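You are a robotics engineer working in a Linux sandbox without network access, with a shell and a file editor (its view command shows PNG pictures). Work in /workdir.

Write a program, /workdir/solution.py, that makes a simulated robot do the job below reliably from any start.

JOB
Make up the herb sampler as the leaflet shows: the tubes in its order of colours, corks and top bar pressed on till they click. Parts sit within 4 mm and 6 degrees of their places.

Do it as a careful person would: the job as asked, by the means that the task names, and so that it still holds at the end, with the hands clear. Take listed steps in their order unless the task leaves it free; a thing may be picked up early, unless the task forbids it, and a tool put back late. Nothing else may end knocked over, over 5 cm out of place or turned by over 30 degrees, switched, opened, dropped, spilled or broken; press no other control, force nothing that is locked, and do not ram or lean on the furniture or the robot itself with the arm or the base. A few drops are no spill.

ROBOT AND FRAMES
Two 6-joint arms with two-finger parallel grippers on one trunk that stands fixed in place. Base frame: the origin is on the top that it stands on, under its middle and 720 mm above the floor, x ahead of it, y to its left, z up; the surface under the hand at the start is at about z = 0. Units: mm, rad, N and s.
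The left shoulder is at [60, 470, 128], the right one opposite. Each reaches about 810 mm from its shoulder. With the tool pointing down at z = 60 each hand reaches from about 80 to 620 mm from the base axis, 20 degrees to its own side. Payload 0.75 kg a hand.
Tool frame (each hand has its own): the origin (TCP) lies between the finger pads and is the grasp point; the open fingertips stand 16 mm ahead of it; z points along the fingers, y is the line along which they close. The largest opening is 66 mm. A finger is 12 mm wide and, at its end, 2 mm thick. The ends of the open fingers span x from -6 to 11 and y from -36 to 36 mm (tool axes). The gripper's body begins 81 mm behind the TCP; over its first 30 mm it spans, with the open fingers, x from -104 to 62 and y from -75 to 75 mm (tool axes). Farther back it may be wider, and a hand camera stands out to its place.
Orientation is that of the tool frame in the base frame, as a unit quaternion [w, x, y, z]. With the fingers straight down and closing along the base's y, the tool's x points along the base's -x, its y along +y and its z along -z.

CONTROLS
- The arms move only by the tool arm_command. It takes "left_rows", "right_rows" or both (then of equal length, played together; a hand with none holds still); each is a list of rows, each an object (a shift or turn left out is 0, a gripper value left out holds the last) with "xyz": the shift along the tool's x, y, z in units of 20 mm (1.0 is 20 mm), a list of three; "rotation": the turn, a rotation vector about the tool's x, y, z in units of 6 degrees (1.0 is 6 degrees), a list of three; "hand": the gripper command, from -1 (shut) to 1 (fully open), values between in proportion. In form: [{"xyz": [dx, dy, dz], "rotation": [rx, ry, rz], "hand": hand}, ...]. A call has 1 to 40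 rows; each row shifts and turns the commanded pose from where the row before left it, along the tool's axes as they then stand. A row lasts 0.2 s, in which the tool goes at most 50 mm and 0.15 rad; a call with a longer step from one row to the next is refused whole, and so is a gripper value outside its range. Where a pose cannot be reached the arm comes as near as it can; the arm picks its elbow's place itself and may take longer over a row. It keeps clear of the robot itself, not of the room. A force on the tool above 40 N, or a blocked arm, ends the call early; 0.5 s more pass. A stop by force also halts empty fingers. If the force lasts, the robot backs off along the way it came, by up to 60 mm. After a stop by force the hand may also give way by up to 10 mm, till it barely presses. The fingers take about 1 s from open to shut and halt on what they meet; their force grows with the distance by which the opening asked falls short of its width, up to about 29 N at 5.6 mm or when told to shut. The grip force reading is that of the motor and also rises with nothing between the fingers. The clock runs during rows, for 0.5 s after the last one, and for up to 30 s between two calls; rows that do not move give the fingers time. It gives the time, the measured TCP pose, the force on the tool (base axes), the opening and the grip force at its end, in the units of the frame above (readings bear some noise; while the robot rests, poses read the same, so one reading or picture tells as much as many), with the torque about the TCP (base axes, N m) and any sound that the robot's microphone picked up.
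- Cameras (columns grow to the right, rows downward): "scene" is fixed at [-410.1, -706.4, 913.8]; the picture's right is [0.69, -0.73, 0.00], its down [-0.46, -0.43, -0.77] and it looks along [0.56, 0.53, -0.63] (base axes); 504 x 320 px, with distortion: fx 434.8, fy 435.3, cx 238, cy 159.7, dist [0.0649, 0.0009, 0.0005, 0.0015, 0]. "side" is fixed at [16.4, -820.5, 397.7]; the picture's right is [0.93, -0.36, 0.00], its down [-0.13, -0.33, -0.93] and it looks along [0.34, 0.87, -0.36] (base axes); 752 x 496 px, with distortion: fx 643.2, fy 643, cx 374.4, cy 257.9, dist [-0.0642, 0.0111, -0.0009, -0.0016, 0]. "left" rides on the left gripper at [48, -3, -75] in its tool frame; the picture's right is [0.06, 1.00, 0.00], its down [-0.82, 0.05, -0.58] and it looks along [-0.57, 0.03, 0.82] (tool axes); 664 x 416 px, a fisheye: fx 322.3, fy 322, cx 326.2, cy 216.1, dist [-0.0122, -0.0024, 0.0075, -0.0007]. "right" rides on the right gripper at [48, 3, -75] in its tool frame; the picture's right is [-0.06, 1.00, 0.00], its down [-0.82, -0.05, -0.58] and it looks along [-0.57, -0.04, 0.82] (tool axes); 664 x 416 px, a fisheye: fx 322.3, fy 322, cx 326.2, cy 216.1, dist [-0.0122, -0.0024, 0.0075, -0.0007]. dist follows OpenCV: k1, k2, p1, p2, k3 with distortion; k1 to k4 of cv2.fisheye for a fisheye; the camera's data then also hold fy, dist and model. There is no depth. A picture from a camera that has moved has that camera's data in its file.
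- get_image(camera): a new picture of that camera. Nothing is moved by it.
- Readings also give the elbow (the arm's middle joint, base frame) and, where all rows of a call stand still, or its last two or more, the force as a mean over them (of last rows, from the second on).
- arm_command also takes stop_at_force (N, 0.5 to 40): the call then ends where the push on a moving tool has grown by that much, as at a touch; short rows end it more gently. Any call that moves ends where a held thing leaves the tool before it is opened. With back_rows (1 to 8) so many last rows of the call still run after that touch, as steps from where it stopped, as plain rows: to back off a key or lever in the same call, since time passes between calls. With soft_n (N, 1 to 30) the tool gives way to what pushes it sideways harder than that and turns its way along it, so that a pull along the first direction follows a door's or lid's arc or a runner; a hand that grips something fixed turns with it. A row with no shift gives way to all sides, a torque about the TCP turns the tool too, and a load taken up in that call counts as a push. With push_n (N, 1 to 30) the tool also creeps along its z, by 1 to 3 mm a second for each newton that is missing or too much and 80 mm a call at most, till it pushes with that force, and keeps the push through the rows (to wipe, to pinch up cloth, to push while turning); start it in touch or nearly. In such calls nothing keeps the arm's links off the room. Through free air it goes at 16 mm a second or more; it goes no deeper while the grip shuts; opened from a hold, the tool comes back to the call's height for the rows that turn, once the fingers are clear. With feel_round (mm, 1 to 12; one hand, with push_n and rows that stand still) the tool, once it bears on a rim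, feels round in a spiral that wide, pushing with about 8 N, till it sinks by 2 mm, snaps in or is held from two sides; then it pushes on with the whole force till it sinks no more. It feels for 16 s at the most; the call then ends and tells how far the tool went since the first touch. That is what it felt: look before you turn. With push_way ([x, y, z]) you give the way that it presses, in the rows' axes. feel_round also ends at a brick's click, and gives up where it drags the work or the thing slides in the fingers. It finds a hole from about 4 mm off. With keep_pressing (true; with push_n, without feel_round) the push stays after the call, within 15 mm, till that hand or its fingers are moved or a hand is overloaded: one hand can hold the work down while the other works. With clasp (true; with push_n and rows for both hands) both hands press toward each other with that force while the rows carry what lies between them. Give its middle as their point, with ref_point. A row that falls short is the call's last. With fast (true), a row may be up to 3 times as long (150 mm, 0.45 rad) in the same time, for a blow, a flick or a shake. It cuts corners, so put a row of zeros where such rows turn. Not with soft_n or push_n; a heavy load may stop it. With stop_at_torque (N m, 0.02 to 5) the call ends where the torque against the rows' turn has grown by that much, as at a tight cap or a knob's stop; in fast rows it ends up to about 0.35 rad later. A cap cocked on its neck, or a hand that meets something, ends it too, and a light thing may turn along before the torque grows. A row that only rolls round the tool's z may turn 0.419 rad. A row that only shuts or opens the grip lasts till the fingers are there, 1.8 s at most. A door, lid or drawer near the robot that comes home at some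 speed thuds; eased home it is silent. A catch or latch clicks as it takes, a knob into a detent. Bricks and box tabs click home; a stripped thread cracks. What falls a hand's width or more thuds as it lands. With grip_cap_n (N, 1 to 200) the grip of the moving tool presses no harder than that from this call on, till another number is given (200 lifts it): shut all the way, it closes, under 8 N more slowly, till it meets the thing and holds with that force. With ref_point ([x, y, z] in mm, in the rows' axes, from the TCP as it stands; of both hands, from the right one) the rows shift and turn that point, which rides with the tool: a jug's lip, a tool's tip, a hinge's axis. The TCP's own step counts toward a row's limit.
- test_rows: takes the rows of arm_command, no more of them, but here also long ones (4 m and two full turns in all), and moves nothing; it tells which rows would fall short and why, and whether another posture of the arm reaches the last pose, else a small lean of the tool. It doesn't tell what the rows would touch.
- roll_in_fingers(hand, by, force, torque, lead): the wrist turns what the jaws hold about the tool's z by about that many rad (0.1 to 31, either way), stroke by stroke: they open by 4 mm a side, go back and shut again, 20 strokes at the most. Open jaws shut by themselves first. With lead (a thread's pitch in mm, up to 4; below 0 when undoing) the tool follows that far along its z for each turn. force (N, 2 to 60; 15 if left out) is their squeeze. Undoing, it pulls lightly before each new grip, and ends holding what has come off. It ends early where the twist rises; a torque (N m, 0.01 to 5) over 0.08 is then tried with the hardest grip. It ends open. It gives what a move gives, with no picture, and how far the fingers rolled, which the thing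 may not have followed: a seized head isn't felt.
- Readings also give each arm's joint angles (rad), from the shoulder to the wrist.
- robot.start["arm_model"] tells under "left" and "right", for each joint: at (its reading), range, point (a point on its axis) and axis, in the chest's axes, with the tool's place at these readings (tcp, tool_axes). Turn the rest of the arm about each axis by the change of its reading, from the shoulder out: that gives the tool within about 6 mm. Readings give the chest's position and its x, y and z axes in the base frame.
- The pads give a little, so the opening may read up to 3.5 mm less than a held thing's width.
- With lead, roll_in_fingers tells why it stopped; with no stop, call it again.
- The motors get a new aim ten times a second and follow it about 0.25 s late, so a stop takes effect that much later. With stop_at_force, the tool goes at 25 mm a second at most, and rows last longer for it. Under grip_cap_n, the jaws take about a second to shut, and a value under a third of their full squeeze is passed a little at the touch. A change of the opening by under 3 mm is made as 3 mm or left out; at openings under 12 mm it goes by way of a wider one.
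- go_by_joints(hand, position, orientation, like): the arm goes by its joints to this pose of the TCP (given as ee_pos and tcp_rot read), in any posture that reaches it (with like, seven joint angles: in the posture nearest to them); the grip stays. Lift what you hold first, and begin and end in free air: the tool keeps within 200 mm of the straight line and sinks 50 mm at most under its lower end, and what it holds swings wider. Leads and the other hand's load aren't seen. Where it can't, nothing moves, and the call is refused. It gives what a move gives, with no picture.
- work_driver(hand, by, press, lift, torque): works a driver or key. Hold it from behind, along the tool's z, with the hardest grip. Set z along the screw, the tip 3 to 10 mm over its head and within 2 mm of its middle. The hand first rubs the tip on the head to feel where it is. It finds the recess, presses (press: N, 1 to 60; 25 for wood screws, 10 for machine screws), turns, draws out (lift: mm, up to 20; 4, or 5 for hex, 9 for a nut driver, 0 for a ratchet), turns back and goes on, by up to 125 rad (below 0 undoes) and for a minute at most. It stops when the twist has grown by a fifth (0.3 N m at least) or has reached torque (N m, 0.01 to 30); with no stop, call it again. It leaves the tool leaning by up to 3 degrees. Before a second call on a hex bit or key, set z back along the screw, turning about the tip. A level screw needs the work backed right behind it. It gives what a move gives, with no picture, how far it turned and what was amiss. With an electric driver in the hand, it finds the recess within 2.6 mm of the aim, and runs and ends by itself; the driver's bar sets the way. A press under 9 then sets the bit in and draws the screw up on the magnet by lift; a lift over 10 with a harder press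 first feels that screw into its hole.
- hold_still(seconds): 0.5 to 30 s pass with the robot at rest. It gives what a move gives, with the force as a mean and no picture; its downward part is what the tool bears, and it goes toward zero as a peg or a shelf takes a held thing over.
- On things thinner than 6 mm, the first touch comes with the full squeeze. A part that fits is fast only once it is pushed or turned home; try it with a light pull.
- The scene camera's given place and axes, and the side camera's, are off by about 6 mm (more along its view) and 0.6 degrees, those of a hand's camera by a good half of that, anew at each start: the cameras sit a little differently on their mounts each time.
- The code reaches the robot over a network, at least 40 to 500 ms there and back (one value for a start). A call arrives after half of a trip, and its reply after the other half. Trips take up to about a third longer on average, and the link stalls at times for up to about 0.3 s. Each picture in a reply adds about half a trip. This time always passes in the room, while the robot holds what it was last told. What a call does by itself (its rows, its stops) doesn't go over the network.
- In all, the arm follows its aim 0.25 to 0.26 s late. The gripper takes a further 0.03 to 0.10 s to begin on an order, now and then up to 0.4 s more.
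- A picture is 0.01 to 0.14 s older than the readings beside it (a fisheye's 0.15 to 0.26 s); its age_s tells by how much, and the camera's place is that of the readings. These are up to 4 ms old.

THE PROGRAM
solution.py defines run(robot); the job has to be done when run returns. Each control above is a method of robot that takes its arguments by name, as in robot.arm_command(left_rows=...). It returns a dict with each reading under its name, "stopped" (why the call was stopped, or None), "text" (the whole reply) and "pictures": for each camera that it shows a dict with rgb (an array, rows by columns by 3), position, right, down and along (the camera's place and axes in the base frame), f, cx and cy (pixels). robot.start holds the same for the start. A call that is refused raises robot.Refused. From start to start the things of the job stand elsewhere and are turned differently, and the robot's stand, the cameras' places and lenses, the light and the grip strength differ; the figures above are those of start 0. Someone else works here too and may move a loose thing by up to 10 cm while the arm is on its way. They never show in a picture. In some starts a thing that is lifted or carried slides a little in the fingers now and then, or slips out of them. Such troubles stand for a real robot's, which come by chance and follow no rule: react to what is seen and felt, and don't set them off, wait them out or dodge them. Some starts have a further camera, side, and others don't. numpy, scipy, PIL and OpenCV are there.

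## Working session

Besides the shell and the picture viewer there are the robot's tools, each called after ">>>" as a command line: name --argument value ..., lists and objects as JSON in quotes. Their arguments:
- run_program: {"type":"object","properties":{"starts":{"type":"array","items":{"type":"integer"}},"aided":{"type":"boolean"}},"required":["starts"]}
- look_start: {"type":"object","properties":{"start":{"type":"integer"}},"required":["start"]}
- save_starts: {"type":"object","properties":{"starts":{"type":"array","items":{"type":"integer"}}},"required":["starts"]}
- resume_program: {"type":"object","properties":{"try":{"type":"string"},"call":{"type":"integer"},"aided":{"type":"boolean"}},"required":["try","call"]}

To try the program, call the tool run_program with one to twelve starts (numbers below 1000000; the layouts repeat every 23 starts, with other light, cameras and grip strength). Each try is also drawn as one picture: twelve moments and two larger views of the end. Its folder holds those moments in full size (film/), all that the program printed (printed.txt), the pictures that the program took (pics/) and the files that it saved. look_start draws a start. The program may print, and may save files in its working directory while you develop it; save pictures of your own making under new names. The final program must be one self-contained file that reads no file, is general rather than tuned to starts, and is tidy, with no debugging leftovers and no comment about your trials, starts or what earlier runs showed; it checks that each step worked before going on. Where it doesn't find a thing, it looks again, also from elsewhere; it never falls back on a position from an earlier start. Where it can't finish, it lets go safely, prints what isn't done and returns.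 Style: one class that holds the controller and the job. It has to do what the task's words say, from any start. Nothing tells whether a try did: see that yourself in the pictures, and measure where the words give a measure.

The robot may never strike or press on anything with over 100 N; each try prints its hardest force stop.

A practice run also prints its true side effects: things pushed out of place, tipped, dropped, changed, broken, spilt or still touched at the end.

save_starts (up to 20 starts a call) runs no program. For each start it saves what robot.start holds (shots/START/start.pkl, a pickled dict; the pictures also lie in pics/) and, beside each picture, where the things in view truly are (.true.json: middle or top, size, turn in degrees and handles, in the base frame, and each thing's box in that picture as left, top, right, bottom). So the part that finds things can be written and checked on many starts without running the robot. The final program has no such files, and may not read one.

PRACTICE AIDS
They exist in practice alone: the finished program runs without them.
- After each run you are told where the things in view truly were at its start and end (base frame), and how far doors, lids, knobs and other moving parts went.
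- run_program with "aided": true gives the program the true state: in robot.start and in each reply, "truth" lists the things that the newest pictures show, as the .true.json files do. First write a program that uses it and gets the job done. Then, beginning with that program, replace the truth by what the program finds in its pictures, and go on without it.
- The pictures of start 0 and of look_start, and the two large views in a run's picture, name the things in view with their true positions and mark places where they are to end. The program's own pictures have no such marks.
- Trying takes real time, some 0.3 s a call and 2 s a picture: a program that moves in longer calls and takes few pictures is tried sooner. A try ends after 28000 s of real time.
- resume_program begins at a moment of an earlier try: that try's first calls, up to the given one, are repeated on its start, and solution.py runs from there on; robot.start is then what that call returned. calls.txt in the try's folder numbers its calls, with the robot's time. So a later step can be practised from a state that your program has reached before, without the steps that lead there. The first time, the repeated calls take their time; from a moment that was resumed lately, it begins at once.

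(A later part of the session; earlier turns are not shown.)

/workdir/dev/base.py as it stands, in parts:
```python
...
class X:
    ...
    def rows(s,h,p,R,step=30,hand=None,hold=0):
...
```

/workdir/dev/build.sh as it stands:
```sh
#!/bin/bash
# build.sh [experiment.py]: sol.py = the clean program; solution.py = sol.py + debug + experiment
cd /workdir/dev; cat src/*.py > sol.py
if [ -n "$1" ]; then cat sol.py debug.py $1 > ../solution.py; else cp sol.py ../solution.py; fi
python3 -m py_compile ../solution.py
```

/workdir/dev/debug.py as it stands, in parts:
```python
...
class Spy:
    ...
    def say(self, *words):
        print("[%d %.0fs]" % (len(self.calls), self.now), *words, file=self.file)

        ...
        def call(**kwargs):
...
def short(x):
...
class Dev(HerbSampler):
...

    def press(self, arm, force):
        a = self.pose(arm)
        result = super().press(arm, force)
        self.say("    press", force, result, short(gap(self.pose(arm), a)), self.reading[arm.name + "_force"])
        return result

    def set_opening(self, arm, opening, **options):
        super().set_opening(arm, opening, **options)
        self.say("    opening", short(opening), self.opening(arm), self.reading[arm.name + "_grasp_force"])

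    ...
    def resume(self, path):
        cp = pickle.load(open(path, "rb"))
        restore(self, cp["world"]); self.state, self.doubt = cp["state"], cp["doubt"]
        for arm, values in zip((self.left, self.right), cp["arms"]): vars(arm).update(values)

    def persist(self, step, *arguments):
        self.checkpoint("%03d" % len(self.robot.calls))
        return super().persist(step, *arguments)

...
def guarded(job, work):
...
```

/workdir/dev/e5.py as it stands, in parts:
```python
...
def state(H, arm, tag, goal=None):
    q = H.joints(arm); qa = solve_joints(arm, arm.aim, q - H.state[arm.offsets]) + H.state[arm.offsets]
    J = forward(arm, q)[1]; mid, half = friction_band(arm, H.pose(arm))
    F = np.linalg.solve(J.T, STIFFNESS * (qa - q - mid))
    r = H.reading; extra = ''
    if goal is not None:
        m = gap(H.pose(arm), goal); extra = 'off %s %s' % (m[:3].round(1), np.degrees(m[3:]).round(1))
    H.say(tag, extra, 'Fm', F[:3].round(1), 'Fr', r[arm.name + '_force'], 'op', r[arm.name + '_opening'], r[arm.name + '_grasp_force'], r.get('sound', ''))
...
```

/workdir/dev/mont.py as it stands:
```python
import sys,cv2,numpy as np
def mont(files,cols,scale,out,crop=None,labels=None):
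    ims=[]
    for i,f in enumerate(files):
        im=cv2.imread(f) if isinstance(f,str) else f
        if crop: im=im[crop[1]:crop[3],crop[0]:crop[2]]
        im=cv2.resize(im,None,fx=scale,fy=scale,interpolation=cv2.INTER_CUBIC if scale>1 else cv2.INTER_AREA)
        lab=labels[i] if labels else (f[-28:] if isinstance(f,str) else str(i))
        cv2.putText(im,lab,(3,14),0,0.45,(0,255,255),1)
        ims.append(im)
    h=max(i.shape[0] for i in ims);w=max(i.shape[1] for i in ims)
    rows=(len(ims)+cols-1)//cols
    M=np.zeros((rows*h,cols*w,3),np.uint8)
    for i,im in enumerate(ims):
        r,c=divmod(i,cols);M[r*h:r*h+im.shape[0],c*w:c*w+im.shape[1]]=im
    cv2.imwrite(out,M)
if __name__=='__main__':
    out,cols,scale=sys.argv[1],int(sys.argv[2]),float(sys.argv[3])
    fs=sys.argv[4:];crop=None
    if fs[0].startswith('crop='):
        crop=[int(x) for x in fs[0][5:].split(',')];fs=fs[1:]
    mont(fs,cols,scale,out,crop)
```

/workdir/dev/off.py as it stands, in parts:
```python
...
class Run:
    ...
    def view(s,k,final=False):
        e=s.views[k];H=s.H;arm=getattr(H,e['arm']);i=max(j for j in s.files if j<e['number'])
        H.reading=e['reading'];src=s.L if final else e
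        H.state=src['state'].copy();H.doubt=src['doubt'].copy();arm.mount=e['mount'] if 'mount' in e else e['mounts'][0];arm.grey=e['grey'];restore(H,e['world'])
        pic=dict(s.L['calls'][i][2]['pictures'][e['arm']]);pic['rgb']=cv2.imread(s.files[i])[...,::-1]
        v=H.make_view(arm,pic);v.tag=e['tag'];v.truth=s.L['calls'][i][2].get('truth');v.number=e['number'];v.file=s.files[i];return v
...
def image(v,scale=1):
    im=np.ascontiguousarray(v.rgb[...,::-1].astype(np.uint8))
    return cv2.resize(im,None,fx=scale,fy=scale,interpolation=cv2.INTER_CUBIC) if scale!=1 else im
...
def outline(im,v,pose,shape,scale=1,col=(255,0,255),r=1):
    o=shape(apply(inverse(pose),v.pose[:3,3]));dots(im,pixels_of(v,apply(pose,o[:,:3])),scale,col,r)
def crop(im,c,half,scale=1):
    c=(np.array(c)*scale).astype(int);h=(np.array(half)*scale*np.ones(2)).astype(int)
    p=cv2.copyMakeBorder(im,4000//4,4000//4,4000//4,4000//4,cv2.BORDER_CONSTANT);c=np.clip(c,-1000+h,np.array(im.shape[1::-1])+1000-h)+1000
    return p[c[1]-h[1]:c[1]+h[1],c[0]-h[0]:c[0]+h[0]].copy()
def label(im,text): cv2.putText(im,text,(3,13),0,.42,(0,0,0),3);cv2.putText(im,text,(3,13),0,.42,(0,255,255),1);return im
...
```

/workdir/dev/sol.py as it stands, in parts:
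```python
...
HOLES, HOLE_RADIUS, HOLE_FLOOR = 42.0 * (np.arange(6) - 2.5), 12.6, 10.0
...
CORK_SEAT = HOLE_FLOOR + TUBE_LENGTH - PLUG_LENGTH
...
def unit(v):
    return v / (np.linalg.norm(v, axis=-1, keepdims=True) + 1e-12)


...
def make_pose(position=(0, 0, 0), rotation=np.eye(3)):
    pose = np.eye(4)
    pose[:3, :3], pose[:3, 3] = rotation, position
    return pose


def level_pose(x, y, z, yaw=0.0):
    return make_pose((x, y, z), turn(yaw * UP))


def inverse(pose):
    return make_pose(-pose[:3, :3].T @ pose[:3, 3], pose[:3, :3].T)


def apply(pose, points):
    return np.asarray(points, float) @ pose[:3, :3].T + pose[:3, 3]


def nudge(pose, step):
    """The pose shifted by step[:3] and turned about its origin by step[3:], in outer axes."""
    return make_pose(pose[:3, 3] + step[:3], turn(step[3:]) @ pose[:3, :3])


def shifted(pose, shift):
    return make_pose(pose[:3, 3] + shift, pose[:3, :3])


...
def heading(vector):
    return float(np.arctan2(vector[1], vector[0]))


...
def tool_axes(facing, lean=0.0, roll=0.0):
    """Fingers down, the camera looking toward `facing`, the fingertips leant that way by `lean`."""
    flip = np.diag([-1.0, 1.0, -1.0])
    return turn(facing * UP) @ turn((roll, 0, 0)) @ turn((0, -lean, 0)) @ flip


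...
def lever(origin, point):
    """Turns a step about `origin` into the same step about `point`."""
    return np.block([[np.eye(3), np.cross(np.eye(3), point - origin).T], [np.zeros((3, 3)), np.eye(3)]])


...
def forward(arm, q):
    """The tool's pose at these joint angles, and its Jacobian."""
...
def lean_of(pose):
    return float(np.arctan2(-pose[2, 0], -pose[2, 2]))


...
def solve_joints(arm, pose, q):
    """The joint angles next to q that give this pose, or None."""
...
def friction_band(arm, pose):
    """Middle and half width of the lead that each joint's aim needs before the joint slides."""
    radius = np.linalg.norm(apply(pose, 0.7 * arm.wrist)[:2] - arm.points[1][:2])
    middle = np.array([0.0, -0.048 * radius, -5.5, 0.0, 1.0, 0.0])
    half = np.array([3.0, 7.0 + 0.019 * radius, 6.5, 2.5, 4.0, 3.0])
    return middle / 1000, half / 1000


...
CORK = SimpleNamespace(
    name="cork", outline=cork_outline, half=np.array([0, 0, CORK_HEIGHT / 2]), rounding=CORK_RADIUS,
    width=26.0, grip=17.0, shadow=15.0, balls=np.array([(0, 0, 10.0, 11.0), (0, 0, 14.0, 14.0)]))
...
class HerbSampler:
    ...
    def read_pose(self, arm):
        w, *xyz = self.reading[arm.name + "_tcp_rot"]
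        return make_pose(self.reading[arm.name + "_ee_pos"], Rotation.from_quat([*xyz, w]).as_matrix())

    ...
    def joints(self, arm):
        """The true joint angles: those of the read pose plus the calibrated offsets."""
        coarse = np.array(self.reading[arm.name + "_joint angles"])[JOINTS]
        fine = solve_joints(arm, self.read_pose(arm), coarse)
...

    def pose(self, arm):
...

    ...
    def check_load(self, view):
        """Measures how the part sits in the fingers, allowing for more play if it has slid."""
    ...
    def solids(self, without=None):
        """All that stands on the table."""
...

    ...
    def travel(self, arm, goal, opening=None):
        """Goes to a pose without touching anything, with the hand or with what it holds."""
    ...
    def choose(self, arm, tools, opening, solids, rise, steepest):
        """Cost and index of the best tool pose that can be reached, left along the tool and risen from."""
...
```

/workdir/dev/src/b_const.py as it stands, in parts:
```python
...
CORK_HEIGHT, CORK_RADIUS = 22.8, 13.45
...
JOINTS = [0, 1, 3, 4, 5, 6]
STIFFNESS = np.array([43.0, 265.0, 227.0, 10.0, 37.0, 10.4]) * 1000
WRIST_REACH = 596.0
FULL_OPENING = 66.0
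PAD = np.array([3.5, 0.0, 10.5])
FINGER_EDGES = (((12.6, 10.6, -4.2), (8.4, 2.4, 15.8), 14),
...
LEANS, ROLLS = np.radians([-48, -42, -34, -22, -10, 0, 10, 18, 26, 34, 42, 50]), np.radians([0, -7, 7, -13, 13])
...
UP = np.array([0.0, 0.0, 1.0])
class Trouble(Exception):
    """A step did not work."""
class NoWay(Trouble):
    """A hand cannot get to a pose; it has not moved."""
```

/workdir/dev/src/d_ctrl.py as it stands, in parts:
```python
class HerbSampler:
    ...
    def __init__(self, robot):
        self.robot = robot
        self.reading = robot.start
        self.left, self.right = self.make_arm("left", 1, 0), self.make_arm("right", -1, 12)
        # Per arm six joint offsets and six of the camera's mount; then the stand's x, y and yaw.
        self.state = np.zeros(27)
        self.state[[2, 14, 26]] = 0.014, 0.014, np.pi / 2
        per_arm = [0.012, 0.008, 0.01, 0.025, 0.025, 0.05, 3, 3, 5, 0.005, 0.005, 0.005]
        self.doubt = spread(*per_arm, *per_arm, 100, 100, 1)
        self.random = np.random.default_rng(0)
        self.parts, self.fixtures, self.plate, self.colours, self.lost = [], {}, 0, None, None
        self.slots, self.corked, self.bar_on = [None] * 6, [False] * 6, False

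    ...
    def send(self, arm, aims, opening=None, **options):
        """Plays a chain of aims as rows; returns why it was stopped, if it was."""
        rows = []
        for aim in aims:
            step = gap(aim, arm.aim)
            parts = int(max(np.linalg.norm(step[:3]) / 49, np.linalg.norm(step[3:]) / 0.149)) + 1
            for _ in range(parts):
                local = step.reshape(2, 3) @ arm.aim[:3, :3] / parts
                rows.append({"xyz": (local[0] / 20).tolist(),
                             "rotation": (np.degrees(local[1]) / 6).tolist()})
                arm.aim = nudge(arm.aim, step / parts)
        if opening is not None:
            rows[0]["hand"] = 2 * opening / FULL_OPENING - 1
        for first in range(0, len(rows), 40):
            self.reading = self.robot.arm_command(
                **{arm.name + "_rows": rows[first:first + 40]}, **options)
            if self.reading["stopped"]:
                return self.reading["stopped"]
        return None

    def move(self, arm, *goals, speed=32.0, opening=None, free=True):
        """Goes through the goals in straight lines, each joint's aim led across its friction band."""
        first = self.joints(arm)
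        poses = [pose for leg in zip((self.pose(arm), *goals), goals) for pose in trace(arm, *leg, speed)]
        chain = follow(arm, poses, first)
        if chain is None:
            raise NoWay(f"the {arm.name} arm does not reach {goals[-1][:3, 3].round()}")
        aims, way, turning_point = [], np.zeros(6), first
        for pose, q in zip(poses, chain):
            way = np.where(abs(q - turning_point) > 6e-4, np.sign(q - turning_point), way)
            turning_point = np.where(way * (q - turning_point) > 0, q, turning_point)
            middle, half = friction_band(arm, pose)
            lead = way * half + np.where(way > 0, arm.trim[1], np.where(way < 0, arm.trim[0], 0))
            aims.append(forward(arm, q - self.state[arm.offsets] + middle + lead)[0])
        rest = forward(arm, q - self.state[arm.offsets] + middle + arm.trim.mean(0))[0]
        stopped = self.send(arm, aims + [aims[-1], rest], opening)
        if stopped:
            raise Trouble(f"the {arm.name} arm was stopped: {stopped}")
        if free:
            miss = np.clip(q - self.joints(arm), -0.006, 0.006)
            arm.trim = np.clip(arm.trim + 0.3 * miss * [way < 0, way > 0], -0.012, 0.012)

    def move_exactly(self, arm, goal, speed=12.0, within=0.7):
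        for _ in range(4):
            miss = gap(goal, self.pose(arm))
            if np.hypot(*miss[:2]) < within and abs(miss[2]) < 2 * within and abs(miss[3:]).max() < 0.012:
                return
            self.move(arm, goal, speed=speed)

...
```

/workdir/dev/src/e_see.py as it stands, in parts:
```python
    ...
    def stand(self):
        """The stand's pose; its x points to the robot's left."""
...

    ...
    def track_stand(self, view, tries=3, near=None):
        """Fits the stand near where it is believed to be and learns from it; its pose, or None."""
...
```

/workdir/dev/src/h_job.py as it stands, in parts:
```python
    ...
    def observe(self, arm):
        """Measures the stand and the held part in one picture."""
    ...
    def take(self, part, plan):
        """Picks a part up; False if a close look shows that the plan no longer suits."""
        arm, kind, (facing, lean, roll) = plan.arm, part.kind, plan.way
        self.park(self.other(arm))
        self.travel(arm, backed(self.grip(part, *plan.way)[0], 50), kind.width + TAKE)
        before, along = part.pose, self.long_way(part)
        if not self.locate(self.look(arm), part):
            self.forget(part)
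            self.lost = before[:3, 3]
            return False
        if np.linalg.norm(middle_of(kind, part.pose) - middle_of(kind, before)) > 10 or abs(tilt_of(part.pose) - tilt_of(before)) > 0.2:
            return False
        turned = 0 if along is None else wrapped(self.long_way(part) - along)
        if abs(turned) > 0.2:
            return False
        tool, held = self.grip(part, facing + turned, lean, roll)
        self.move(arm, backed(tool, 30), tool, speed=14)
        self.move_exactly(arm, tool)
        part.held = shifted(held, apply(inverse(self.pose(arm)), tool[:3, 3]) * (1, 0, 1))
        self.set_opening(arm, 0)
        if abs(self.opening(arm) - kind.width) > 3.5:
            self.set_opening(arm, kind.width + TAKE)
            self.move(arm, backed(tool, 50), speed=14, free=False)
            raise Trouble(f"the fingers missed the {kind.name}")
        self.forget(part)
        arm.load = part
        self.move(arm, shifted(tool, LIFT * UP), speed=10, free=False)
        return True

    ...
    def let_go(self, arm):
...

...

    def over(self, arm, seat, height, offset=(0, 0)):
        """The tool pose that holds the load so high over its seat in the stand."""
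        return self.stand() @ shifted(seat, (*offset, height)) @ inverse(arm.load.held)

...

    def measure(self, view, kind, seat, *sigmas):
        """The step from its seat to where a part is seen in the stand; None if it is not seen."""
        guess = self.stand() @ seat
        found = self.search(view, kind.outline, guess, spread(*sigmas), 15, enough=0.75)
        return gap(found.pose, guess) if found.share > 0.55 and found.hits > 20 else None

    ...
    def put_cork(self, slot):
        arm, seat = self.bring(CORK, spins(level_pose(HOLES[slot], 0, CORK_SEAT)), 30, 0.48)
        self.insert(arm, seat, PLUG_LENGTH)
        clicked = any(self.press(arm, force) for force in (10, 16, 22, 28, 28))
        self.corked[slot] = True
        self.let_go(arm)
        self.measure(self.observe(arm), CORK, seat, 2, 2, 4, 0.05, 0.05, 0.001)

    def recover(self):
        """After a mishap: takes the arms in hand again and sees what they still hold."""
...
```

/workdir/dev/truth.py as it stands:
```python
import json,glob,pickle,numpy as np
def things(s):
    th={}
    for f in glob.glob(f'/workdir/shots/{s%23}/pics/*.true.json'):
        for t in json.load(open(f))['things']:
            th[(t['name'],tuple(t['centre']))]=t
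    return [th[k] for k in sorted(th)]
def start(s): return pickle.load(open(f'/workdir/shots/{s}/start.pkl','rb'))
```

```bash
cd /workdir/runs && for s in 9 0; do echo == $s; awk '/survey_stand R/{p=1} p' 012_start$s/log.txt | grep -E "put_cork|height_over|press|SOUND|STOPPED|measure|TROUBLE" | sed 's/cork \[\([-0-9.]*\), 0.0, 109.0\] 2 2 4 0.05 0.05 0.00//' | cut -c1-130 | head -85; done
```

```text
== 9
[179 329s] > put_cork 2
[196 364s]     height_over R [-21.0, 0.0, 109.0] -> 6.35
[197 366s]     press 10 False [-0.4, -2.1, 0.4][-0.4, -0.0, 0.1] [5.2, 12.7, 12.8]
[198 368s]     press 16 False [-2.7, -4.3, -0.2][-1.3, -0.5, 0.7] [5.6, 11.3, 16.1]
[199 369s]     press 22 False [-4.1, -3.7, -2.1][-1.2, -0.3, 0.6] [10.0, 24.6, 21.2]
[200 371s] STOPPED arm_command stopped in row 4 (right hand): the held thing left the tool; the commanded pose is now the measured
[201 372s]     press 28 False [1.6, -14.7, -10.8][-4.0, 0.1, 0.5] [3.2, 5.4, 2.7]
[202 374s]     press 28 False [-2.3, -5.7, -0.2][-1.4, -0.1, 0.4] [7.7, 14.0, 27.0]
[207 380s]     measure v207  -> None
[207 380s] > put_cork 1
[223 410s]     height_over R [-63.0, 0.0, 109.0] -> 2.80
[224 412s]     press 10 False [-1.6, -1.5, -1.3][-0.5, 0.4, 0.0] [3.7, 6.7, 10.2]
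[225 413s]     press 16 False [-2.3, -3.2, -0.3][-0.6, 0.7, -0.2] [3.7, 4.8, 14.2]
[226 415s]     press 22 False [-2.4, -2.8, -0.5][-0.5, 0.9, -0.2] [11.5, 14.3, 21.8]
[227 416s]     press 28 False [-4.2, -2.9, -0.9][-0.4, 1.0, -0.1] [11.2, 20.3, 26.9]
[228 418s]     press 28 False [-6.6, -3.4, -5.4][-1.0, 1.2, 0.1] [8.4, 16.5, 21.4]
[233 424s]     measure v233  -> [-0.9, 0.4, 1.7][0.2, 0.9, -0.0]
[233 424s] > put_cork 0
[249 455s]     height_over R [-105.0, 0.0, 109.0] -> 1.55
[250 456s]     press 10 False [-0.4, -1.3, 0.1][-0.2, 0.1, 0.1] [3.7, 6.1, 8.9]
[251 458s]     press 16 False [-0.4, -1.6, -0.3][-0.5, -0.1, -0.0] [4.8, 7.3, 16.4]
[252 459s]     press 22 False [-1.5, -3.1, 0.1][-0.7, -0.1, 0.2] [7.0, 13.6, 22.6]
[253 460s] SOUND heard: snap
[253 460s]     press 28 False [-1.6, -2.5, -1.1][-0.8, 0.1, 0.1] [9.2, 16.0, 26.3]
[254 462s]     press 28 False [-1.4, -1.0, -0.4][-0.4, -0.1, 0.3] [12.2, 22.3, 28.0]
[259 468s]     measure v259  -> [-0.3, -0.2, 0.7][-1.5, -0.4, 0.0]
[259 468s] > put_cork 3
[279 506s]     height_over R [21.0, 0.0, 109.0] -> 1.78
[280 508s]     press 10 False [-1.3, -3.6, -0.2][-1.0, -0.0, 0.1] [0.6, 0.0, 8.2]
[281 509s]     press 16 False [-2.8, -4.5, 0.1][-1.2, 0.1, 0.2] [1.6, 4.2, 12.3]
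[282 511s]     press 22 False [-3.0, -4.0, -0.3][-1.2, -0.1, 0.8] [9.7, 23.8, 20.5]
[283 512s] STOPPED arm_command stopped in row 4 (right hand): the force on the tool passed its limit at 40 N (the readings are fro
[284 513s]     press 28 False [-2.7, 0.3, 1.1][-0.1, -0.0, 0.7] [-3.1, -7.6, -5.5]
[285 515s] STOPPED arm_command stopped in row 4 (right hand): the force on the tool passed its limit at 40 N (the readings are fro
[286 516s]     press 28 False [-3.2, -1.4, 0.3][-1.0, -0.6, 1.3] [0.4, 2.9, -0.9]
[291 522s] TROUBLE in put_cork 3 : the stand is not where it was
[293 525s] > put_cork 3
[306 551s] TROUBLE in insert R [21.0, 0.0, 109.0] 11.00 : the stand is not where it was
[308 554s] > put_cork 3
[311 557s] TROUBLE in insert R [21.0, 0.0, 109.0] 11.00 : the stand is not where it was
[313 559s] > put_cork 3
[316 562s] TROUBLE in insert R [21.0, 0.0, 109.0] 11.00 : the stand is not where it was
[318 564s] > put_cork 3
[321 567s] TROUBLE in insert R [21.0, 0.0, 109.0] 11.00 : the stand is not where it was
[323 569s] > put_cork 3
[326 572s] TROUBLE in insert R [21.0, 0.0, 109.0] 11.00 : the stand is not where it was
    self.persist(self.put_cork, slot)
  File "solution.py", line 1346, in put_cork
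== 0
[191 313s] > put_cork 2
[207 342s]     height_over R [-21.0, 0.0, 109.0] -> 0.96
[208 344s]     press 10 False [-0.8, -1.2, -0.2][0.1, 0.2, -0.1] [5.6, 11.4, 14.6]
[209 345s]     press 16 False [-1.2, -2.2, -0.4][-0.3, 0.1, -0.1] [5.5, 9.6, 19.8]
[210 346s]     press 22 False [-1.9, -3.0, -0.5][-0.3, 0.4, 0.0] [6.5, 12.0, 24.1]
[211 348s] SOUND heard: snap
[211 348s]     press 28 False [-2.5, -3.0, -3.5][-0.6, 0.5, 0.2] [7.3, 16.7, 26.8]
[212 349s]     press 28 False [-2.7, -1.0, -1.7][-0.2, 0.4, 0.2] [8.1, 19.9, 27.5]
[217 355s]     measure v217  -> [0.1, 1.5, -0.5][-0.6, 0.7, 0.0]
[217 355s] > put_cork 1
[233 383s]     height_over R [-63.0, 0.0, 109.0] -> 0.46
[234 384s]     press 10 False [-1.1, -1.7, -0.1][-0.5, 0.3, 0.0] [1.1, 2.5, 10.3]
[235 386s]     press 16 False [-1.5, -2.3, -0.1][-0.1, 0.2, 0.0] [4.5, 8.3, 16.1]
[236 387s]     press 22 False [-1.8, -2.5, -0.3][-0.4, 0.2, 0.1] [6.5, 12.4, 22.5]
[237 388s]     press 28 False [-1.7, -1.4, -1.1][-0.2, 0.1, 0.0] [7.9, 15.7, 27.1]
[238 390s]     press 28 False [-2.4, -0.8, -0.8][-0.3, 0.2, 0.1] [5.7, 13.7, 24.5]
[243 396s]     measure v243  -> [0.3, 1.3, 0.1][-0.3, 0.5, 0.0]
[243 396s] > put_cork 0
[257 421s]     height_over R [-105.0, 0.0, 109.0] -> 0.30
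[258 423s]     press 10 False [-1.5, -1.4, -0.1][-0.1, 0.3, 0.0] [1.0, 3.1, 11.2]
[259 424s]     press 16 False [-1.4, -1.0, -0.3][-0.3, 0.3, 0.1] [4.8, 8.6, 16.3]
[260 425s]     press 22 False [-1.8, -2.6, -0.3][-0.3, 0.2, 0.2] [5.1, 9.8, 22.4]
[261 427s]     press 28 False [-2.2, -2.5, -1.6][-0.7, 0.4, 0.1] [7.0, 12.4, 27.7]
[262 428s]     press 28 False [-1.6, -1.5, -0.9][-0.2, 0.3, 0.1] [6.7, 11.2, 24.6]
[267 434s]     measure v267  -> [-0.2, 0.4, 0.5][-0.6, 0.9, -0.0]
[267 434s] > put_cork 3
[284 465s]     height_over R [21.0, 0.0, 109.0] -> 0.82
[285 466s]     press 10 False [-1.0, -1.7, -0.2][-0.2, 0.2, -0.1] [6.6, 13.0, 15.0]
[286 468s]     press 16 False [-2.0, -3.0, -0.0][-0.4, 0.3, 0.2] [5.9, 13.9, 19.1]
[287 469s]     press 22 False [-1.3, -2.0, -0.4][-0.1, 0.2, 0.1] [7.6, 14.8, 21.7]
[288 470s]     press 28 False [-2.7, -2.4, -1.7][-0.4, 0.6, 0.2] [6.4, 15.1, 25.4]
[289 472s]     press 28 False [-2.9, -2.0, -3.8][-0.6, 0.6, 0.2] [9.3, 22.8, 26.5]
[294 478s]     measure v294  -> [0.4, 0.8, 0.4][-0.3, 0.9, 0.0]
[294 478s] > put_cork 4
[310 509s]     height_over R [63.0, 0.0, 109.0] -> 0.34
[311 510s]     press 10 False [-1.8, -2.2, -0.1][-0.2, 0.6, 0.2] [5.1, 12.1, 11.7]
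[312 511s]     press 16 False [-1.7, -4.0, -0.3][-0.4, 0.8, -0.1] [6.5, 14.5, 18.4]
[313 513s]     press 22 False [-2.4, -3.0, -0.4][-0.4, 0.8, 0.0] [7.9, 19.1, 22.5]
[314 514s]     press 28 False [-4.2, -2.2, -2.3][-0.5, 1.0, 0.2] [9.8, 23.0, 23.6]
[315 515s]     press 28 False [-2.7, -3.5, -5.2][-1.1, 0.6, 0.1] [8.4, 20.8, 21.3]
[320 521s]     measure v320  -> [0.1, 0.2, 1.1][-0.5, 1.4, 0.0]
[320 521s] > put_cork 5
[361 602s]     height_over L [105.0, 0.0, 109.0] -> 0.24
[362 603s]     press 10 False [-1.2, 2.2, -0.2][-0.0, 0.2, -0.0] [3.7, -6.2, 12.0]
[363 605s]     press 16 False [-1.8, 3.2, 0.2][-0.1, -0.1, 0.0] [4.7, -7.7, 17.6]
[364 606s]     press 22 False [-2.3, 3.5, -0.7][0.2, 0.1, -0.1] [6.2, -11.5, 23.4]
[365 608s] STOPPED arm_command stopped in row 4 (left hand): the force on the tool passed its limit at 40 N (the readings are from
[366 608s]     press 28 False [-1.3, 1.3, 0.2][-0.4, -0.3, -0.4] [3.3, -4.4, 0.5]
[367 610s] SOUND heard: snap
[367 610s]     press 28 False [-0.4, 2.4, -1.8][0.9, -0.3, -0.1] [10.1, -15.6, 23.3]
[372 616s] TROUBLE in put_cork 5 : the stand is not where it was
[374 618s] > put_cork 5
[448 725s] TROUBLE in put_cork 5 : no cork can be brought to its place
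[450 726s] > put_cork 5
[524 833s] TROUBLE in put_cork 5 : no cork can be brought to its place
[526 834s] > put_cork 5
[600 941s] TROUBLE in put_cork 5 : no cork can be brought to its place
[602 943s] > put_cork 5
[676 1050s] TROUBLE in put_cork 5 : no cork can be brought to its place
[678 1052s] > put_cork 5
[752 1158s] TROUBLE in put_cork 5 : no cork can be brought to its place
    self.persist(self.put_cork, slot)
  File "solution.py", line 1345, in put_cork
```

```bash
cd /workdir/dev && cat > t42.py <<'E'
from off import *
ims=[]
for name,nums in (('012_start3',(186,217,243,250)),('012_start9',(192,220,246,276)),('012_start0',(204,230,254,281))):
    R=Run(name)
    for num in nums:
        k=max(k for k,e in enumerate(R.views) if e['number']<=num)
        v=R.view(k);H=R.H;arm=v.arm
        H.track_stand(v);H.check_load(v)
        held=arm.load.held
        out=[]
        for i in range(v.number-2,v.number+8):
            c=R.L['calls'][i]
            if c[0]=='get_image': continue
            H.reading=c[2];p=inverse(H.stand())@H.pose(arm)@held
            x=HOLES[abs(HOLES-p[0,3]).argmin()]
            out.append('(%.1f %.1f %.1f)'%(p[0,3]-x,p[1,3],p[2,3]-CORK_SEAT))
            if p[2,3]-CORK_SEAT<12: break
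        print(name,v.number,' '.join(out),'lean %.0f'%np.degrees(lean_of(v.tool)),'held',held[:3,3].round(1))
        im=image(v,2);outline(im,v,v.tool@held,cork_outline,2);outline(im,v,H.stand()@level_pose(x,0,HOLE_FLOOR),tube_outline,2,(0,255,0))
        outline(im,v,H.stand(),stand_outline,2,(255,255,0))
        ims.append(label(crop(im,(326,120),(85,110),2),name+' %d'%v.number))
cv2.imwrite('/tmp/a.png',np.vstack([np.hstack(ims[i:i+4]) for i in (0,4,8)]))
E
rm -f /tmp/a.png; python3 t42.py
```

```text
012_start3 186 (-0.8 -0.2 21.8) (-0.9 0.4 14.4) (0.8 0.6 14.3) (0.9 -0.2 14.5) (-1.6 0.5 12.8) (1.5 -0.4 16.2) (2.1 -2.0 5.3) lean 17 held [ 7.4 -0.  27.2]
012_start3 217 (-0.1 -0.4 20.1) (-0.2 -0.2 12.9) (1.4 -1.3 0.7) lean 9 held [ 5.4 -0.1 26.6]
012_start3 243 (-0.0 -0.1 20.2) (0.0 -1.1 15.2) (-0.8 0.4 12.8) (0.1 -0.4 14.7) (2.0 -0.6 6.8) lean 10 held [ 5.9 -0.1 27. ]
012_start3 250 (-2.9 2.3 27.1) (-0.3 -0.3 21.0) (-0.4 -0.2 20.9) (0.7 -0.8 15.0) (1.7 -2.5 9.1) lean 10 held [ 8.8 -0.1 25.8]
012_start9 191 (-0.7 -1.3 23.6) (-1.8 0.1 13.5) (-1.0 -0.1 12.1) (-0.4 -0.8 13.9) (0.4 -0.3 14.1) (1.9 -1.6 6.4) lean 27 held [11.6 -0.3 26.3]
012_start9 220 (1.3 0.6 19.4) (0.1 0.1 16.9) (-0.2 0.4 14.8) (-0.5 -0.3 2.8) lean 18 held [ 7.6  0.  26.9]
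012_start9 246 (3.7 -2.1 22.8) (4.3 -1.7 18.3) (5.2 -2.4 15.6) (5.2 -3.1 3.9) lean 10 held [-0.2  0.1 24.3]
012_start9 275 (-0.6 2.2 19.7) (0.2 -0.3 11.9) lean 26 held [10.7  0.  26.5]
012_start0 203 (-1.5 -0.3 19.9) (-1.1 0.8 14.3) (-0.3 0.7 12.5) (0.6 0.5 13.7) (1.8 -0.2 1.0) lean 9 held [ 6.5  0.  26.9]
012_start0 229 (0.0 1.2 21.3) (-0.1 1.2 14.5) (0.4 1.2 12.4) (0.4 -0.4 15.2) (1.3 -0.9 0.5) lean 9 held [ 5.8 -0.2 26.1]
012_start0 252 (-1.6 1.1 30.8) (-0.1 1.2 19.4) (-0.1 1.2 19.4) (-0.0 0.2 14.4) (0.8 -0.8 0.3) lean 11 held [ 7.7  0.  27.3]
012_start0 279 (-1.0 -0.8 24.2) (-0.6 -0.5 14.3) (0.2 -0.3 12.5) (-0.4 0.2 15.5) (0.4 0.2 13.2) (0.9 -0.3 0.8) lean 10 held [ 6.2 -0.1 26.6]
```

View /tmp/a.png

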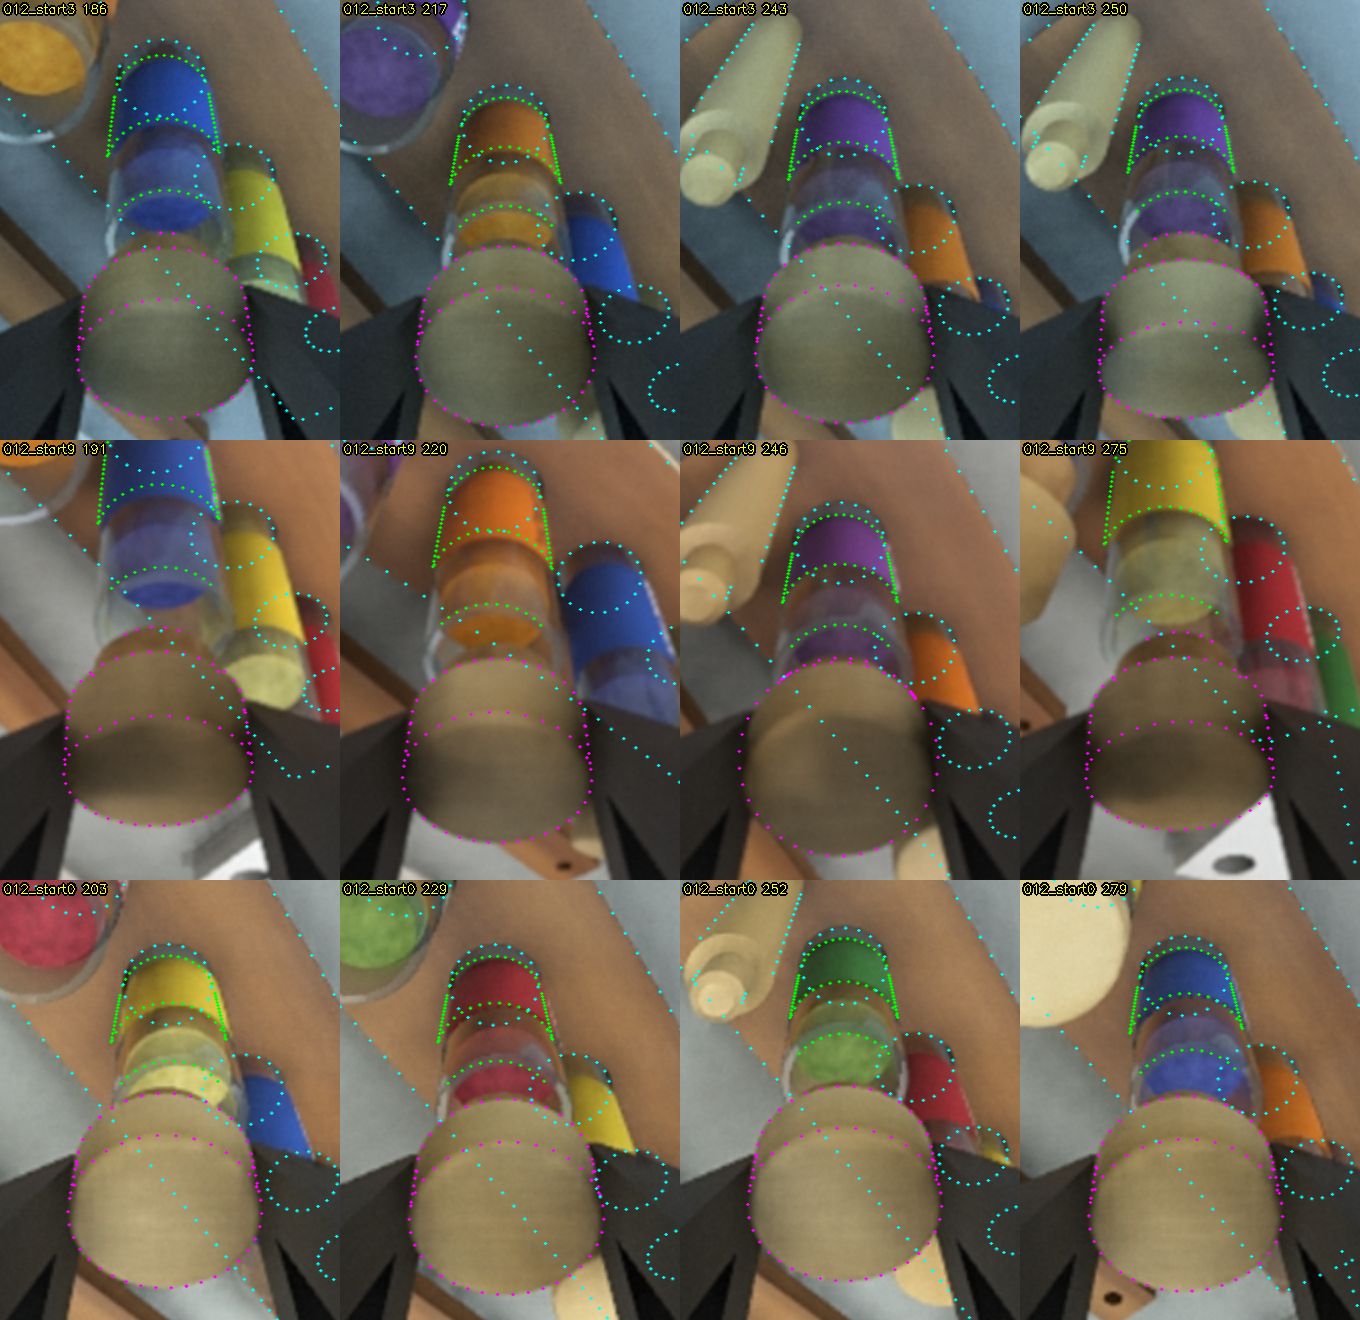

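```bash
cd /workdir/dev && cat > t43.py <<'E'
from off import *
def moves(name):
    R=Run(name);H=R.H;out=[];last={}
    for c in R.L['calls']:
        if not isinstance(c[2],dict) or c[0]=='get_image': continue
        prev=H.reading;
        if c[0]=='go_by_joints':
            arm=getattr(H,c[1]['hand']);w,*x=c[1]['orientation'];arm.aim=make_pose(c[1]['position'],Rotation.from_quat([*x,w]).as_matrix())
        if c[0]=='arm_command':
            arm=H.left if 'left_rows' in c[1] else H.right;rows=c[1][arm.name+'_rows'];aims=[]
            for r in rows:
                arm.aim=nudge(arm.aim,(np.array([np.array(r['xyz'])*20,np.radians(np.array(r['rotation'])*6)])@arm.aim[:3,:3].T).ravel());aims.append(arm.aim)
            H.state[:]=0;q0=H.joints(arm);H.reading=c[2];q1=H.joints(arm)
            if len(rows)>=5 and not c[2]['stopped'] and np.allclose(rows[-2]['xyz'],0,atol=1e-6):
                a=solve_joints(arm,aims[-2],q1);a0=solve_joints(arm,aims[-4],q1);rest=solve_joints(arm,aims[-1],q1)
                m,h=friction_band(arm,H.read_pose(arm))
                out.append(np.array([q1-q0,a-q1-m,h,np.sign(a-rest),last.get(arm.name,np.zeros(6)),np.full(6,H.read_pose(arm)[2,3])]))
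                last[arm.name]=np.where(abs(q1-q0)>1e-3,np.sign(q1-q0),last.get(arm.name,np.zeros(6)))
        H.reading=c[2]
    return out
if __name__=='__main__':
  for name in ('012_start3','012_start9','012_start0'):
    D=np.array(moves(name))
    print(name,len(D))
    for j in range(6):
        d=D[:,:,j];line=''
        for lo,hi in ((.5,2),(2,4),(4,8),(8,16),(16,40),(40,9000)):
            for sg in (1,-1):
                k=(sg*d[:,0]*1000>lo)&(sg*d[:,0]*1000<=hi)&(d[:,3]==sg)
                x=(d[k,1]-sg*d[k,2])*1000
                line+=' %5.1f~%3.1f'%(np.median(x),1.48*np.median(abs(x-np.median(x)))) if k.sum()>2 else ' '*10
            line+=' |'
        print(j,'h%4.1f'%(d[:,2].mean()*1000),line)
E
python3 t43.py
```

```text
012_start3 208
0 h 3.0   -1.2~1.9  -0.3~2.2 |  -1.8~1.5   0.4~0.9 |  -1.0~0.7  -0.8~2.7 |             1.4~0.3 |                     |  -1.1~1.6  -1.9~4.7 |
1 h14.8   21.1~10.7  -2.1~8.6 |   1.0~5.7  -4.4~2.2 |   1.3~3.4           |   2.7~3.3  -1.5~0.7 |   3.9~3.2   1.4~10.1 |   2.1~1.9  -3.3~4.6 |
2 h 6.5    5.4~5.5  -0.6~5.7 |   8.4~7.9   3.7~8.5 |   8.5~9.7   0.1~2.3 |   2.3~7.1           |   6.2~7.7  -1.1~8.7 |   3.1~4.6  -3.1~3.2 |
3 h 2.5    1.5~3.8   0.1~3.0 |   1.7~3.0   0.4~2.1 |  -0.5~2.4   0.4~2.8 |   1.3~2.0   2.2~4.7 |  -1.0~6.3   2.1~3.6 |   2.4~3.2   0.4~4.3 |
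4 h 4.0   -2.7~4.0           |  -5.6~2.5  -4.8~3.7 |  -0.1~9.7  -1.2~3.6 |             0.9~8.0 |  -5.0~4.5  -2.6~4.6 |  -2.2~4.4  -2.0~3.9 |
5 h 3.0   -2.6~2.1  -2.7~4.0 |  -1.4~2.2  -0.4~2.2 |  -2.7~2.5   1.3~1.3 |  -1.0~5.1   0.1~5.2 |  -9.1~9.9   3.1~5.8 |  -1.7~2.7  -2.1~3.8 |
012_start9 156
0 h 3.0   -0.6~2.6   1.2~2.3 |  -1.2~1.7   1.4~0.6 |  -2.6~3.8   2.1~1.5 |  -5.9~1.3           |                     |  -0.5~2.2   0.7~2.2 |
1 h14.8  -14.9~5.0  -1.5~2.8 |   2.3~4.4           |   2.0~7.4           |  -0.2~5.5           |  -0.5~4.8           |   1.1~4.3  -2.6~3.7 |
2 h 6.5    4.9~1.9   7.2~0.8 |   3.9~5.3   1.8~3.9 |             2.2~4.7 |   3.2~2.4  10.7~8.4 |   2.6~5.0   7.4~7.0 |   3.8~4.4   1.1~4.6 |
3 h 2.5    0.7~3.5  -0.0~2.6 |  -1.2~2.7   3.4~2.2 |  -1.2~2.4   1.4~2.2 |  -4.7~2.1   3.6~0.9 |   1.0~2.6           |   1.4~4.5   0.0~2.8 |
4 h 4.0   -4.6~0.3  -3.4~0.9 |  -7.3~0.2  -2.1~2.4 |  -7.8~2.5  -2.4~3.8 |             1.7~3.2 |            -3.2~3.8 |  -5.5~3.7  -3.6~5.3 |
5 h 3.0    1.5~1.5   1.2~3.4 |  -1.5~2.8   2.8~4.1 |  -1.3~3.5   1.5~2.4 |  -4.9~3.0   4.1~3.2 |                     |   1.1~3.7   0.8~2.9 |
012_start0 321
0 h 3.0    3.0~2.1   3.7~1.2 |   1.9~2.2   4.0~2.0 |   1.1~3.3   4.1~2.2 |             8.3~0.4 |  -0.8~1.7   1.3~1.4 |   0.2~1.7   0.9~3.5 |
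1 h14.5    6.1~3.6  -0.5~9.0 |   5.4~1.8   1.2~6.2 |   5.8~2.7   0.3~2.1 |   6.6~3.9           |   7.0~1.6           |   3.2~2.5  -0.1~2.2 |
2 h 6.5   -7.0~2.5 -14.6~2.5 |  -4.2~2.3  -8.9~6.4 |  -7.4~2.7  -6.4~6.6 |  -6.3~4.1  -4.3~7.9 |  -6.6~8.1           |  -0.5~3.8  -3.1~4.1 |
3 h 2.5   -3.4~1.6  -1.0~2.3 |  -2.8~3.5  -0.3~2.9 |  -4.0~3.7   1.4~2.8 |  -2.0~1.7   2.6~3.2 |             1.4~1.5 |   1.2~2.4  -1.9~2.3 |
4 h 4.0    1.6~4.0   6.1~1.4 |   2.9~3.6   6.2~5.8 |   4.2~0.8   8.5~3.8 |  -7.3~3.1   2.8~5.2 |  -3.5~2.4   7.0~9.1 |  -1.8~4.4   2.2~4.6 |
5 h 3.0    6.2~5.2   3.4~1.3 |   3.9~3.4   5.3~2.2 |   0.4~2.5   6.3~3.6 |  -3.0~4.4   5.8~2.9 |   2.9~2.0           |   0.8~3.0   0.3~3.7 |
```

```bash
cd /workdir/dev && python3 - <<'E'
s=open('src/d_ctrl.py').read()
a=s.index("    def move_exactly(");b=s.index("    def set_opening(")
s=s[:a]+'''    def aimed(self, arm):
        """The joint angles to which the motors are pulling."""
        return solve_joints(arm, arm.aim, self.joints(arm)) + self.state[arm.offsets]

    def lead(self, arm, *angles):
        """Aims the motors at each set of joint angles in turn, and waits for the last."""
        aims = [forward(arm, q - self.state[arm.offsets])[0] for q in angles]
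        self.send(arm, aims + aims[-1:])

    def ease(self, arm, point, goal):
        """Takes a point of the tool a short way by the shoulder and the light wrist joints alone.

        The other joints stay in the hold of their friction, so the point does not wander.
        """
        q, aim, step = self.joints(arm), self.aimed(arm), np.zeros(6)
        here, jacobian = forward(arm, q)
        spot = apply(here, point)
        miss = (goal - spot) * (1, 1, abs(goal - spot)[2] > 0.8)
        step[FINE_JOINTS] = np.linalg.solve((lever(here[:3, 3], spot) @ jacobian)[:3, FINE_JOINTS], miss)
        middle, half = friction_band(arm, here)
        down = -np.sign(miss[2])
        aim[1] += down * max(0, 0.8 * half[1] - down * (aim - q - middle - arm.trim.mean(0))[1])
        self.lead(arm, *np.linspace(aim, aim + step, int(np.linalg.norm(miss) / 3) + 2)[1:])

    def settle(self, arm, point, goal, within=0.4):
        for _ in range(6):
            miss = goal - apply(self.pose(arm), point)
            if np.hypot(*miss[:2]) < within and abs(miss[2]) < 1.5:
                return
            self.ease(arm, point, goal)

'''+s[b:]
s=s[:s.index("    def press(")]+'''    def press(self, arm, point, forces):
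        """Bears straight down with a point of the tool, harder and harder; True if something clicked.

        Each soft joint is led as far as the force bends it, and the shoulder across its friction too.
        """
        here, jacobian = forward(arm, self.joints(arm))
        give = -(lever(here[:3, 3], apply(here, point)) @ jacobian)[2] / STIFFNESS
        middle, half = friction_band(arm, here)
        free, clicks = self.aimed(arm), self.clicks
        for force in forces:
            free[1] = (self.joints(arm) + middle + half + arm.trim[1])[1]
            self.lead(arm, *np.linspace(self.aimed(arm), free + force * give, 4)[1:])
            if self.clicks > clicks or np.linalg.norm((apply(self.pose(arm), point) - apply(here, point))[:2]) > 5:
                break
        free[1] -= 2 * half[1]
        self.lead(arm, *np.linspace(free + force * give, free, 4))
        return self.clicks > clicks
'''
s=s.replace('''            if self.reading["stopped"]:
                return self.reading["stopped"]
        return None
''','''            self.clicks += self.reading["text"].count("snap")
            if self.reading["stopped"]:
                raise Trouble(f"the {arm.name} arm was stopped: {self.reading['stopped']}")
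''').replace('"""Plays a chain of aims as rows; returns why it was stopped, if it was."""','"""Plays a chain of aims as rows."""')
s=s.replace('''        stopped = self.send(arm, aims + [aims[-1], rest], opening)
        if stopped:
            raise Trouble(f"the {arm.name} arm was stopped: {stopped}")
''','''        self.send(arm, aims + [aims[-1], rest], opening)
''')
s=s.replace("self.bar_on = [None] * 6, [False] * 6, False","self.bar_on, self.clicks = [None] * 6, [False] * 6, False, 0")
open('src/d_ctrl.py','w').write(s)
s=open('src/b_const.py').read()
s=s.replace("STIFFNESS =","FINE_JOINTS = [1, 3, 4]\nSTIFFNESS =").replace("PAD = np.array([3.5, 0.0, 10.5])","PAD, TIP = np.array([3.5, 0.0, 10.5]), np.array([7.0, 0.0, 15.8])")
open('src/b_const.py','w').write(s)
s=open('src/h_job.py').read()
s=s.replace("        self.move_exactly(arm, tool)\n","        self.settle(arm, PAD, apply(tool, PAD), 1.0)\n")
a=s.index("    def over(");b=s.index("    def measure(")
s=s[:a]+'''    def over(self, arm, seat, height):
        """The tool pose that holds the load so high over its seat in the stand."""
        return self.stand() @ shifted(seat, height * UP) @ inverse(arm.load.held)

    def height_over(self, arm, seat):
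        return (self.pose(arm) @ arm.load.held)[2, 3] - seat[2, 3]

    def insert(self, arm, seat, depth):
        """Finds the mouth that lies `depth` over the seat and starts the held part into it."""
        for offset in ((0, 0), (0, 0), (2, 0), (-2, 0), (0, 2), (0, -2)):
            self.observe(arm)
            self.move(arm, self.over(arm, seat, depth + 8), speed=8)
            self.observe(arm)
            foot, mouth = arm.load.held[:3, 3], apply(self.stand(), seat[:3, 3] + (*offset, depth))
            self.settle(arm, foot, mouth + 3 * UP)
            for below in (5, 11):
                self.ease(arm, foot, mouth - below * UP)
            if self.height_over(arm, seat) < depth - 7:
                return
            self.move(arm, self.over(arm, seat, depth + 14), speed=8, free=False)
        raise Trouble(f"the {arm.load.kind.name} does not go in")

    def thumb(self, arm, spot):
        """Presses on a point of the stand's frame with the shut fingertips; True if that made a click."""
        top = apply(self.stand(), spot)
        ahead = heading(top - arm.points[1])
        tools = [make_pose(top + 14 * UP - axes @ TIP, axes) for axes in
                 (tool_axes(ahead + twisted, lean) for twisted, lean in product((0, -0.4, 0.4), LEANS[5:10]))]
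        choice = self.choose(arm, tools, 0, self.solids(), 10, 0.62)
        if choice is None:
            raise NoWay(f"the {arm.name} hand cannot press there")
        self.travel(arm, tools[choice[1]], 0)
        self.observe(arm)
        top = apply(self.stand(), spot)
        self.settle(arm, TIP, top + 8 * UP, 0.8)
        self.ease(arm, TIP, top - 3 * UP)
        clicked = self.press(arm, TIP, (5, 10, 14, 18, 21, 24, 27))
        self.move(arm, tools[choice[1]], speed=8, free=False)
        return clicked

'''+s[b:]
s=s.replace('''        clicked = any(self.press(arm, force) for force in (10, 16, 22, 28, 28))
        self.corked[slot] = True
        self.let_go(arm)
        self.measure(self.observe(arm), CORK, seat, 2, 2, 4, 0.05, 0.05, 0.001)
''','''        self.corked[slot] = True
        self.let_go(arm)
        self.measure(self.observe(arm), CORK, seat, 2, 2, 4, 0.05, 0.05, 0.001)
        self.thumb(arm, (HOLES[slot], 0, CORK_SEAT + CORK_HEIGHT))
''')
open('src/h_job.py','w').write(s)
s=open('debug.py').read()
a=s.index("    def press(");b=s.index("    def set_opening(")
s=s[:a]+'''    def press(self, arm, point, forces):
        self.pressing = point, apply(self.pose(arm), point)
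        self.say("    touch", short(apply(inverse(self.stand()), self.pressing[1])), "lean %.0f" % np.degrees(lean_of(self.pose(arm))))
        try: return super().press(arm, point, forces)
        finally: self.pressing = None

    def lead(self, arm, *angles):
        super().lead(arm, *angles)
        if getattr(self, "pressing", None):
            out = unit((self.pressing[1] - arm.points[1]) * (1, 1, 0)); axes = np.array([out, np.cross(UP, out), UP])
            self.say("      pressed", short(axes @ (apply(self.pose(arm), self.pressing[0]) - self.pressing[1])), short(axes @ self.reading[arm.name + "_force"]))

    def ease(self, arm, point, goal):
        before = goal - apply(self.pose(arm), point)
        super().ease(arm, point, goal)
        self.say("      ease", short(before), "->", short(goal - apply(self.pose(arm), point)))

'''+s[b:]
open('debug.py','w').write(s)
E
cat > e20.py <<'E'

def run(robot):
    H = Dev(robot)
    seed = os.getcwd().split("start")[-1]
    def work():
        H.resume("/workdir/runs/012_start%s/cp_%s.pkl" % (seed, {"3": 173, "9": 179, "0": 191}[seed]))
        for slot in (2, 1, 0, 3):
            H.persist(H.put_cork, slot)
    guarded(H, work)
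E
./build.sh e20.py; ls ../runs/012_start3; grep -n "" ../runs/012_start3/calls.txt | sed -n '170,176p'
```

```text
calls.txt
cp_021.pkl
cp_042.pkl
cp_063.pkl
cp_086.pkl
cp_114.pkl
cp_138.pkl
cp_173.pkl
cp_202.pkl
cp_229.pkl
cp_end.pkl
film
film.png
log.pkl
log.txt
pics
printed.txt
solution.py
170:170 286.1 s get_image
171:171 289.6 s arm_command
172:172 290.7 s hold_still
173:173 290.7 s get_image
174:174 297.3 s arm_command
175:175 298.4 s hold_still
176:176 298.4 s get_image
```

```bash
cd /workdir/dev && cat >> debug.py <<'E'


def resumed(robot, folder, name):
    """A Dev at checkpoint `name` of an earlier try; resume_program must be given the same call."""
    class Old:
        start = pickle.load(open(folder + "/log.pkl", "rb"))["start"]
        def __getattr__(self, key): return getattr(robot, key)
    H = Dev(Old())
    H.resume("%s/cp_%s.pkl" % (folder, name))
    H.reading = H.robot.hold_still(seconds=0.5)
    return H
E
cat > e20.py <<'E'

def run(robot):
    seed = os.getcwd().split("start")[-1].split("_")[0]
    H = resumed(robot, "/workdir/runs/012_start" + seed, {"3": 173, "9": 179, "0": 191}[seed])
    def work():
        for slot in (2, 1, 0, 3):
            H.persist(H.put_cork, slot)
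    guarded(H, work)
E
./build.sh e20.py
```

```text
(no output)
```

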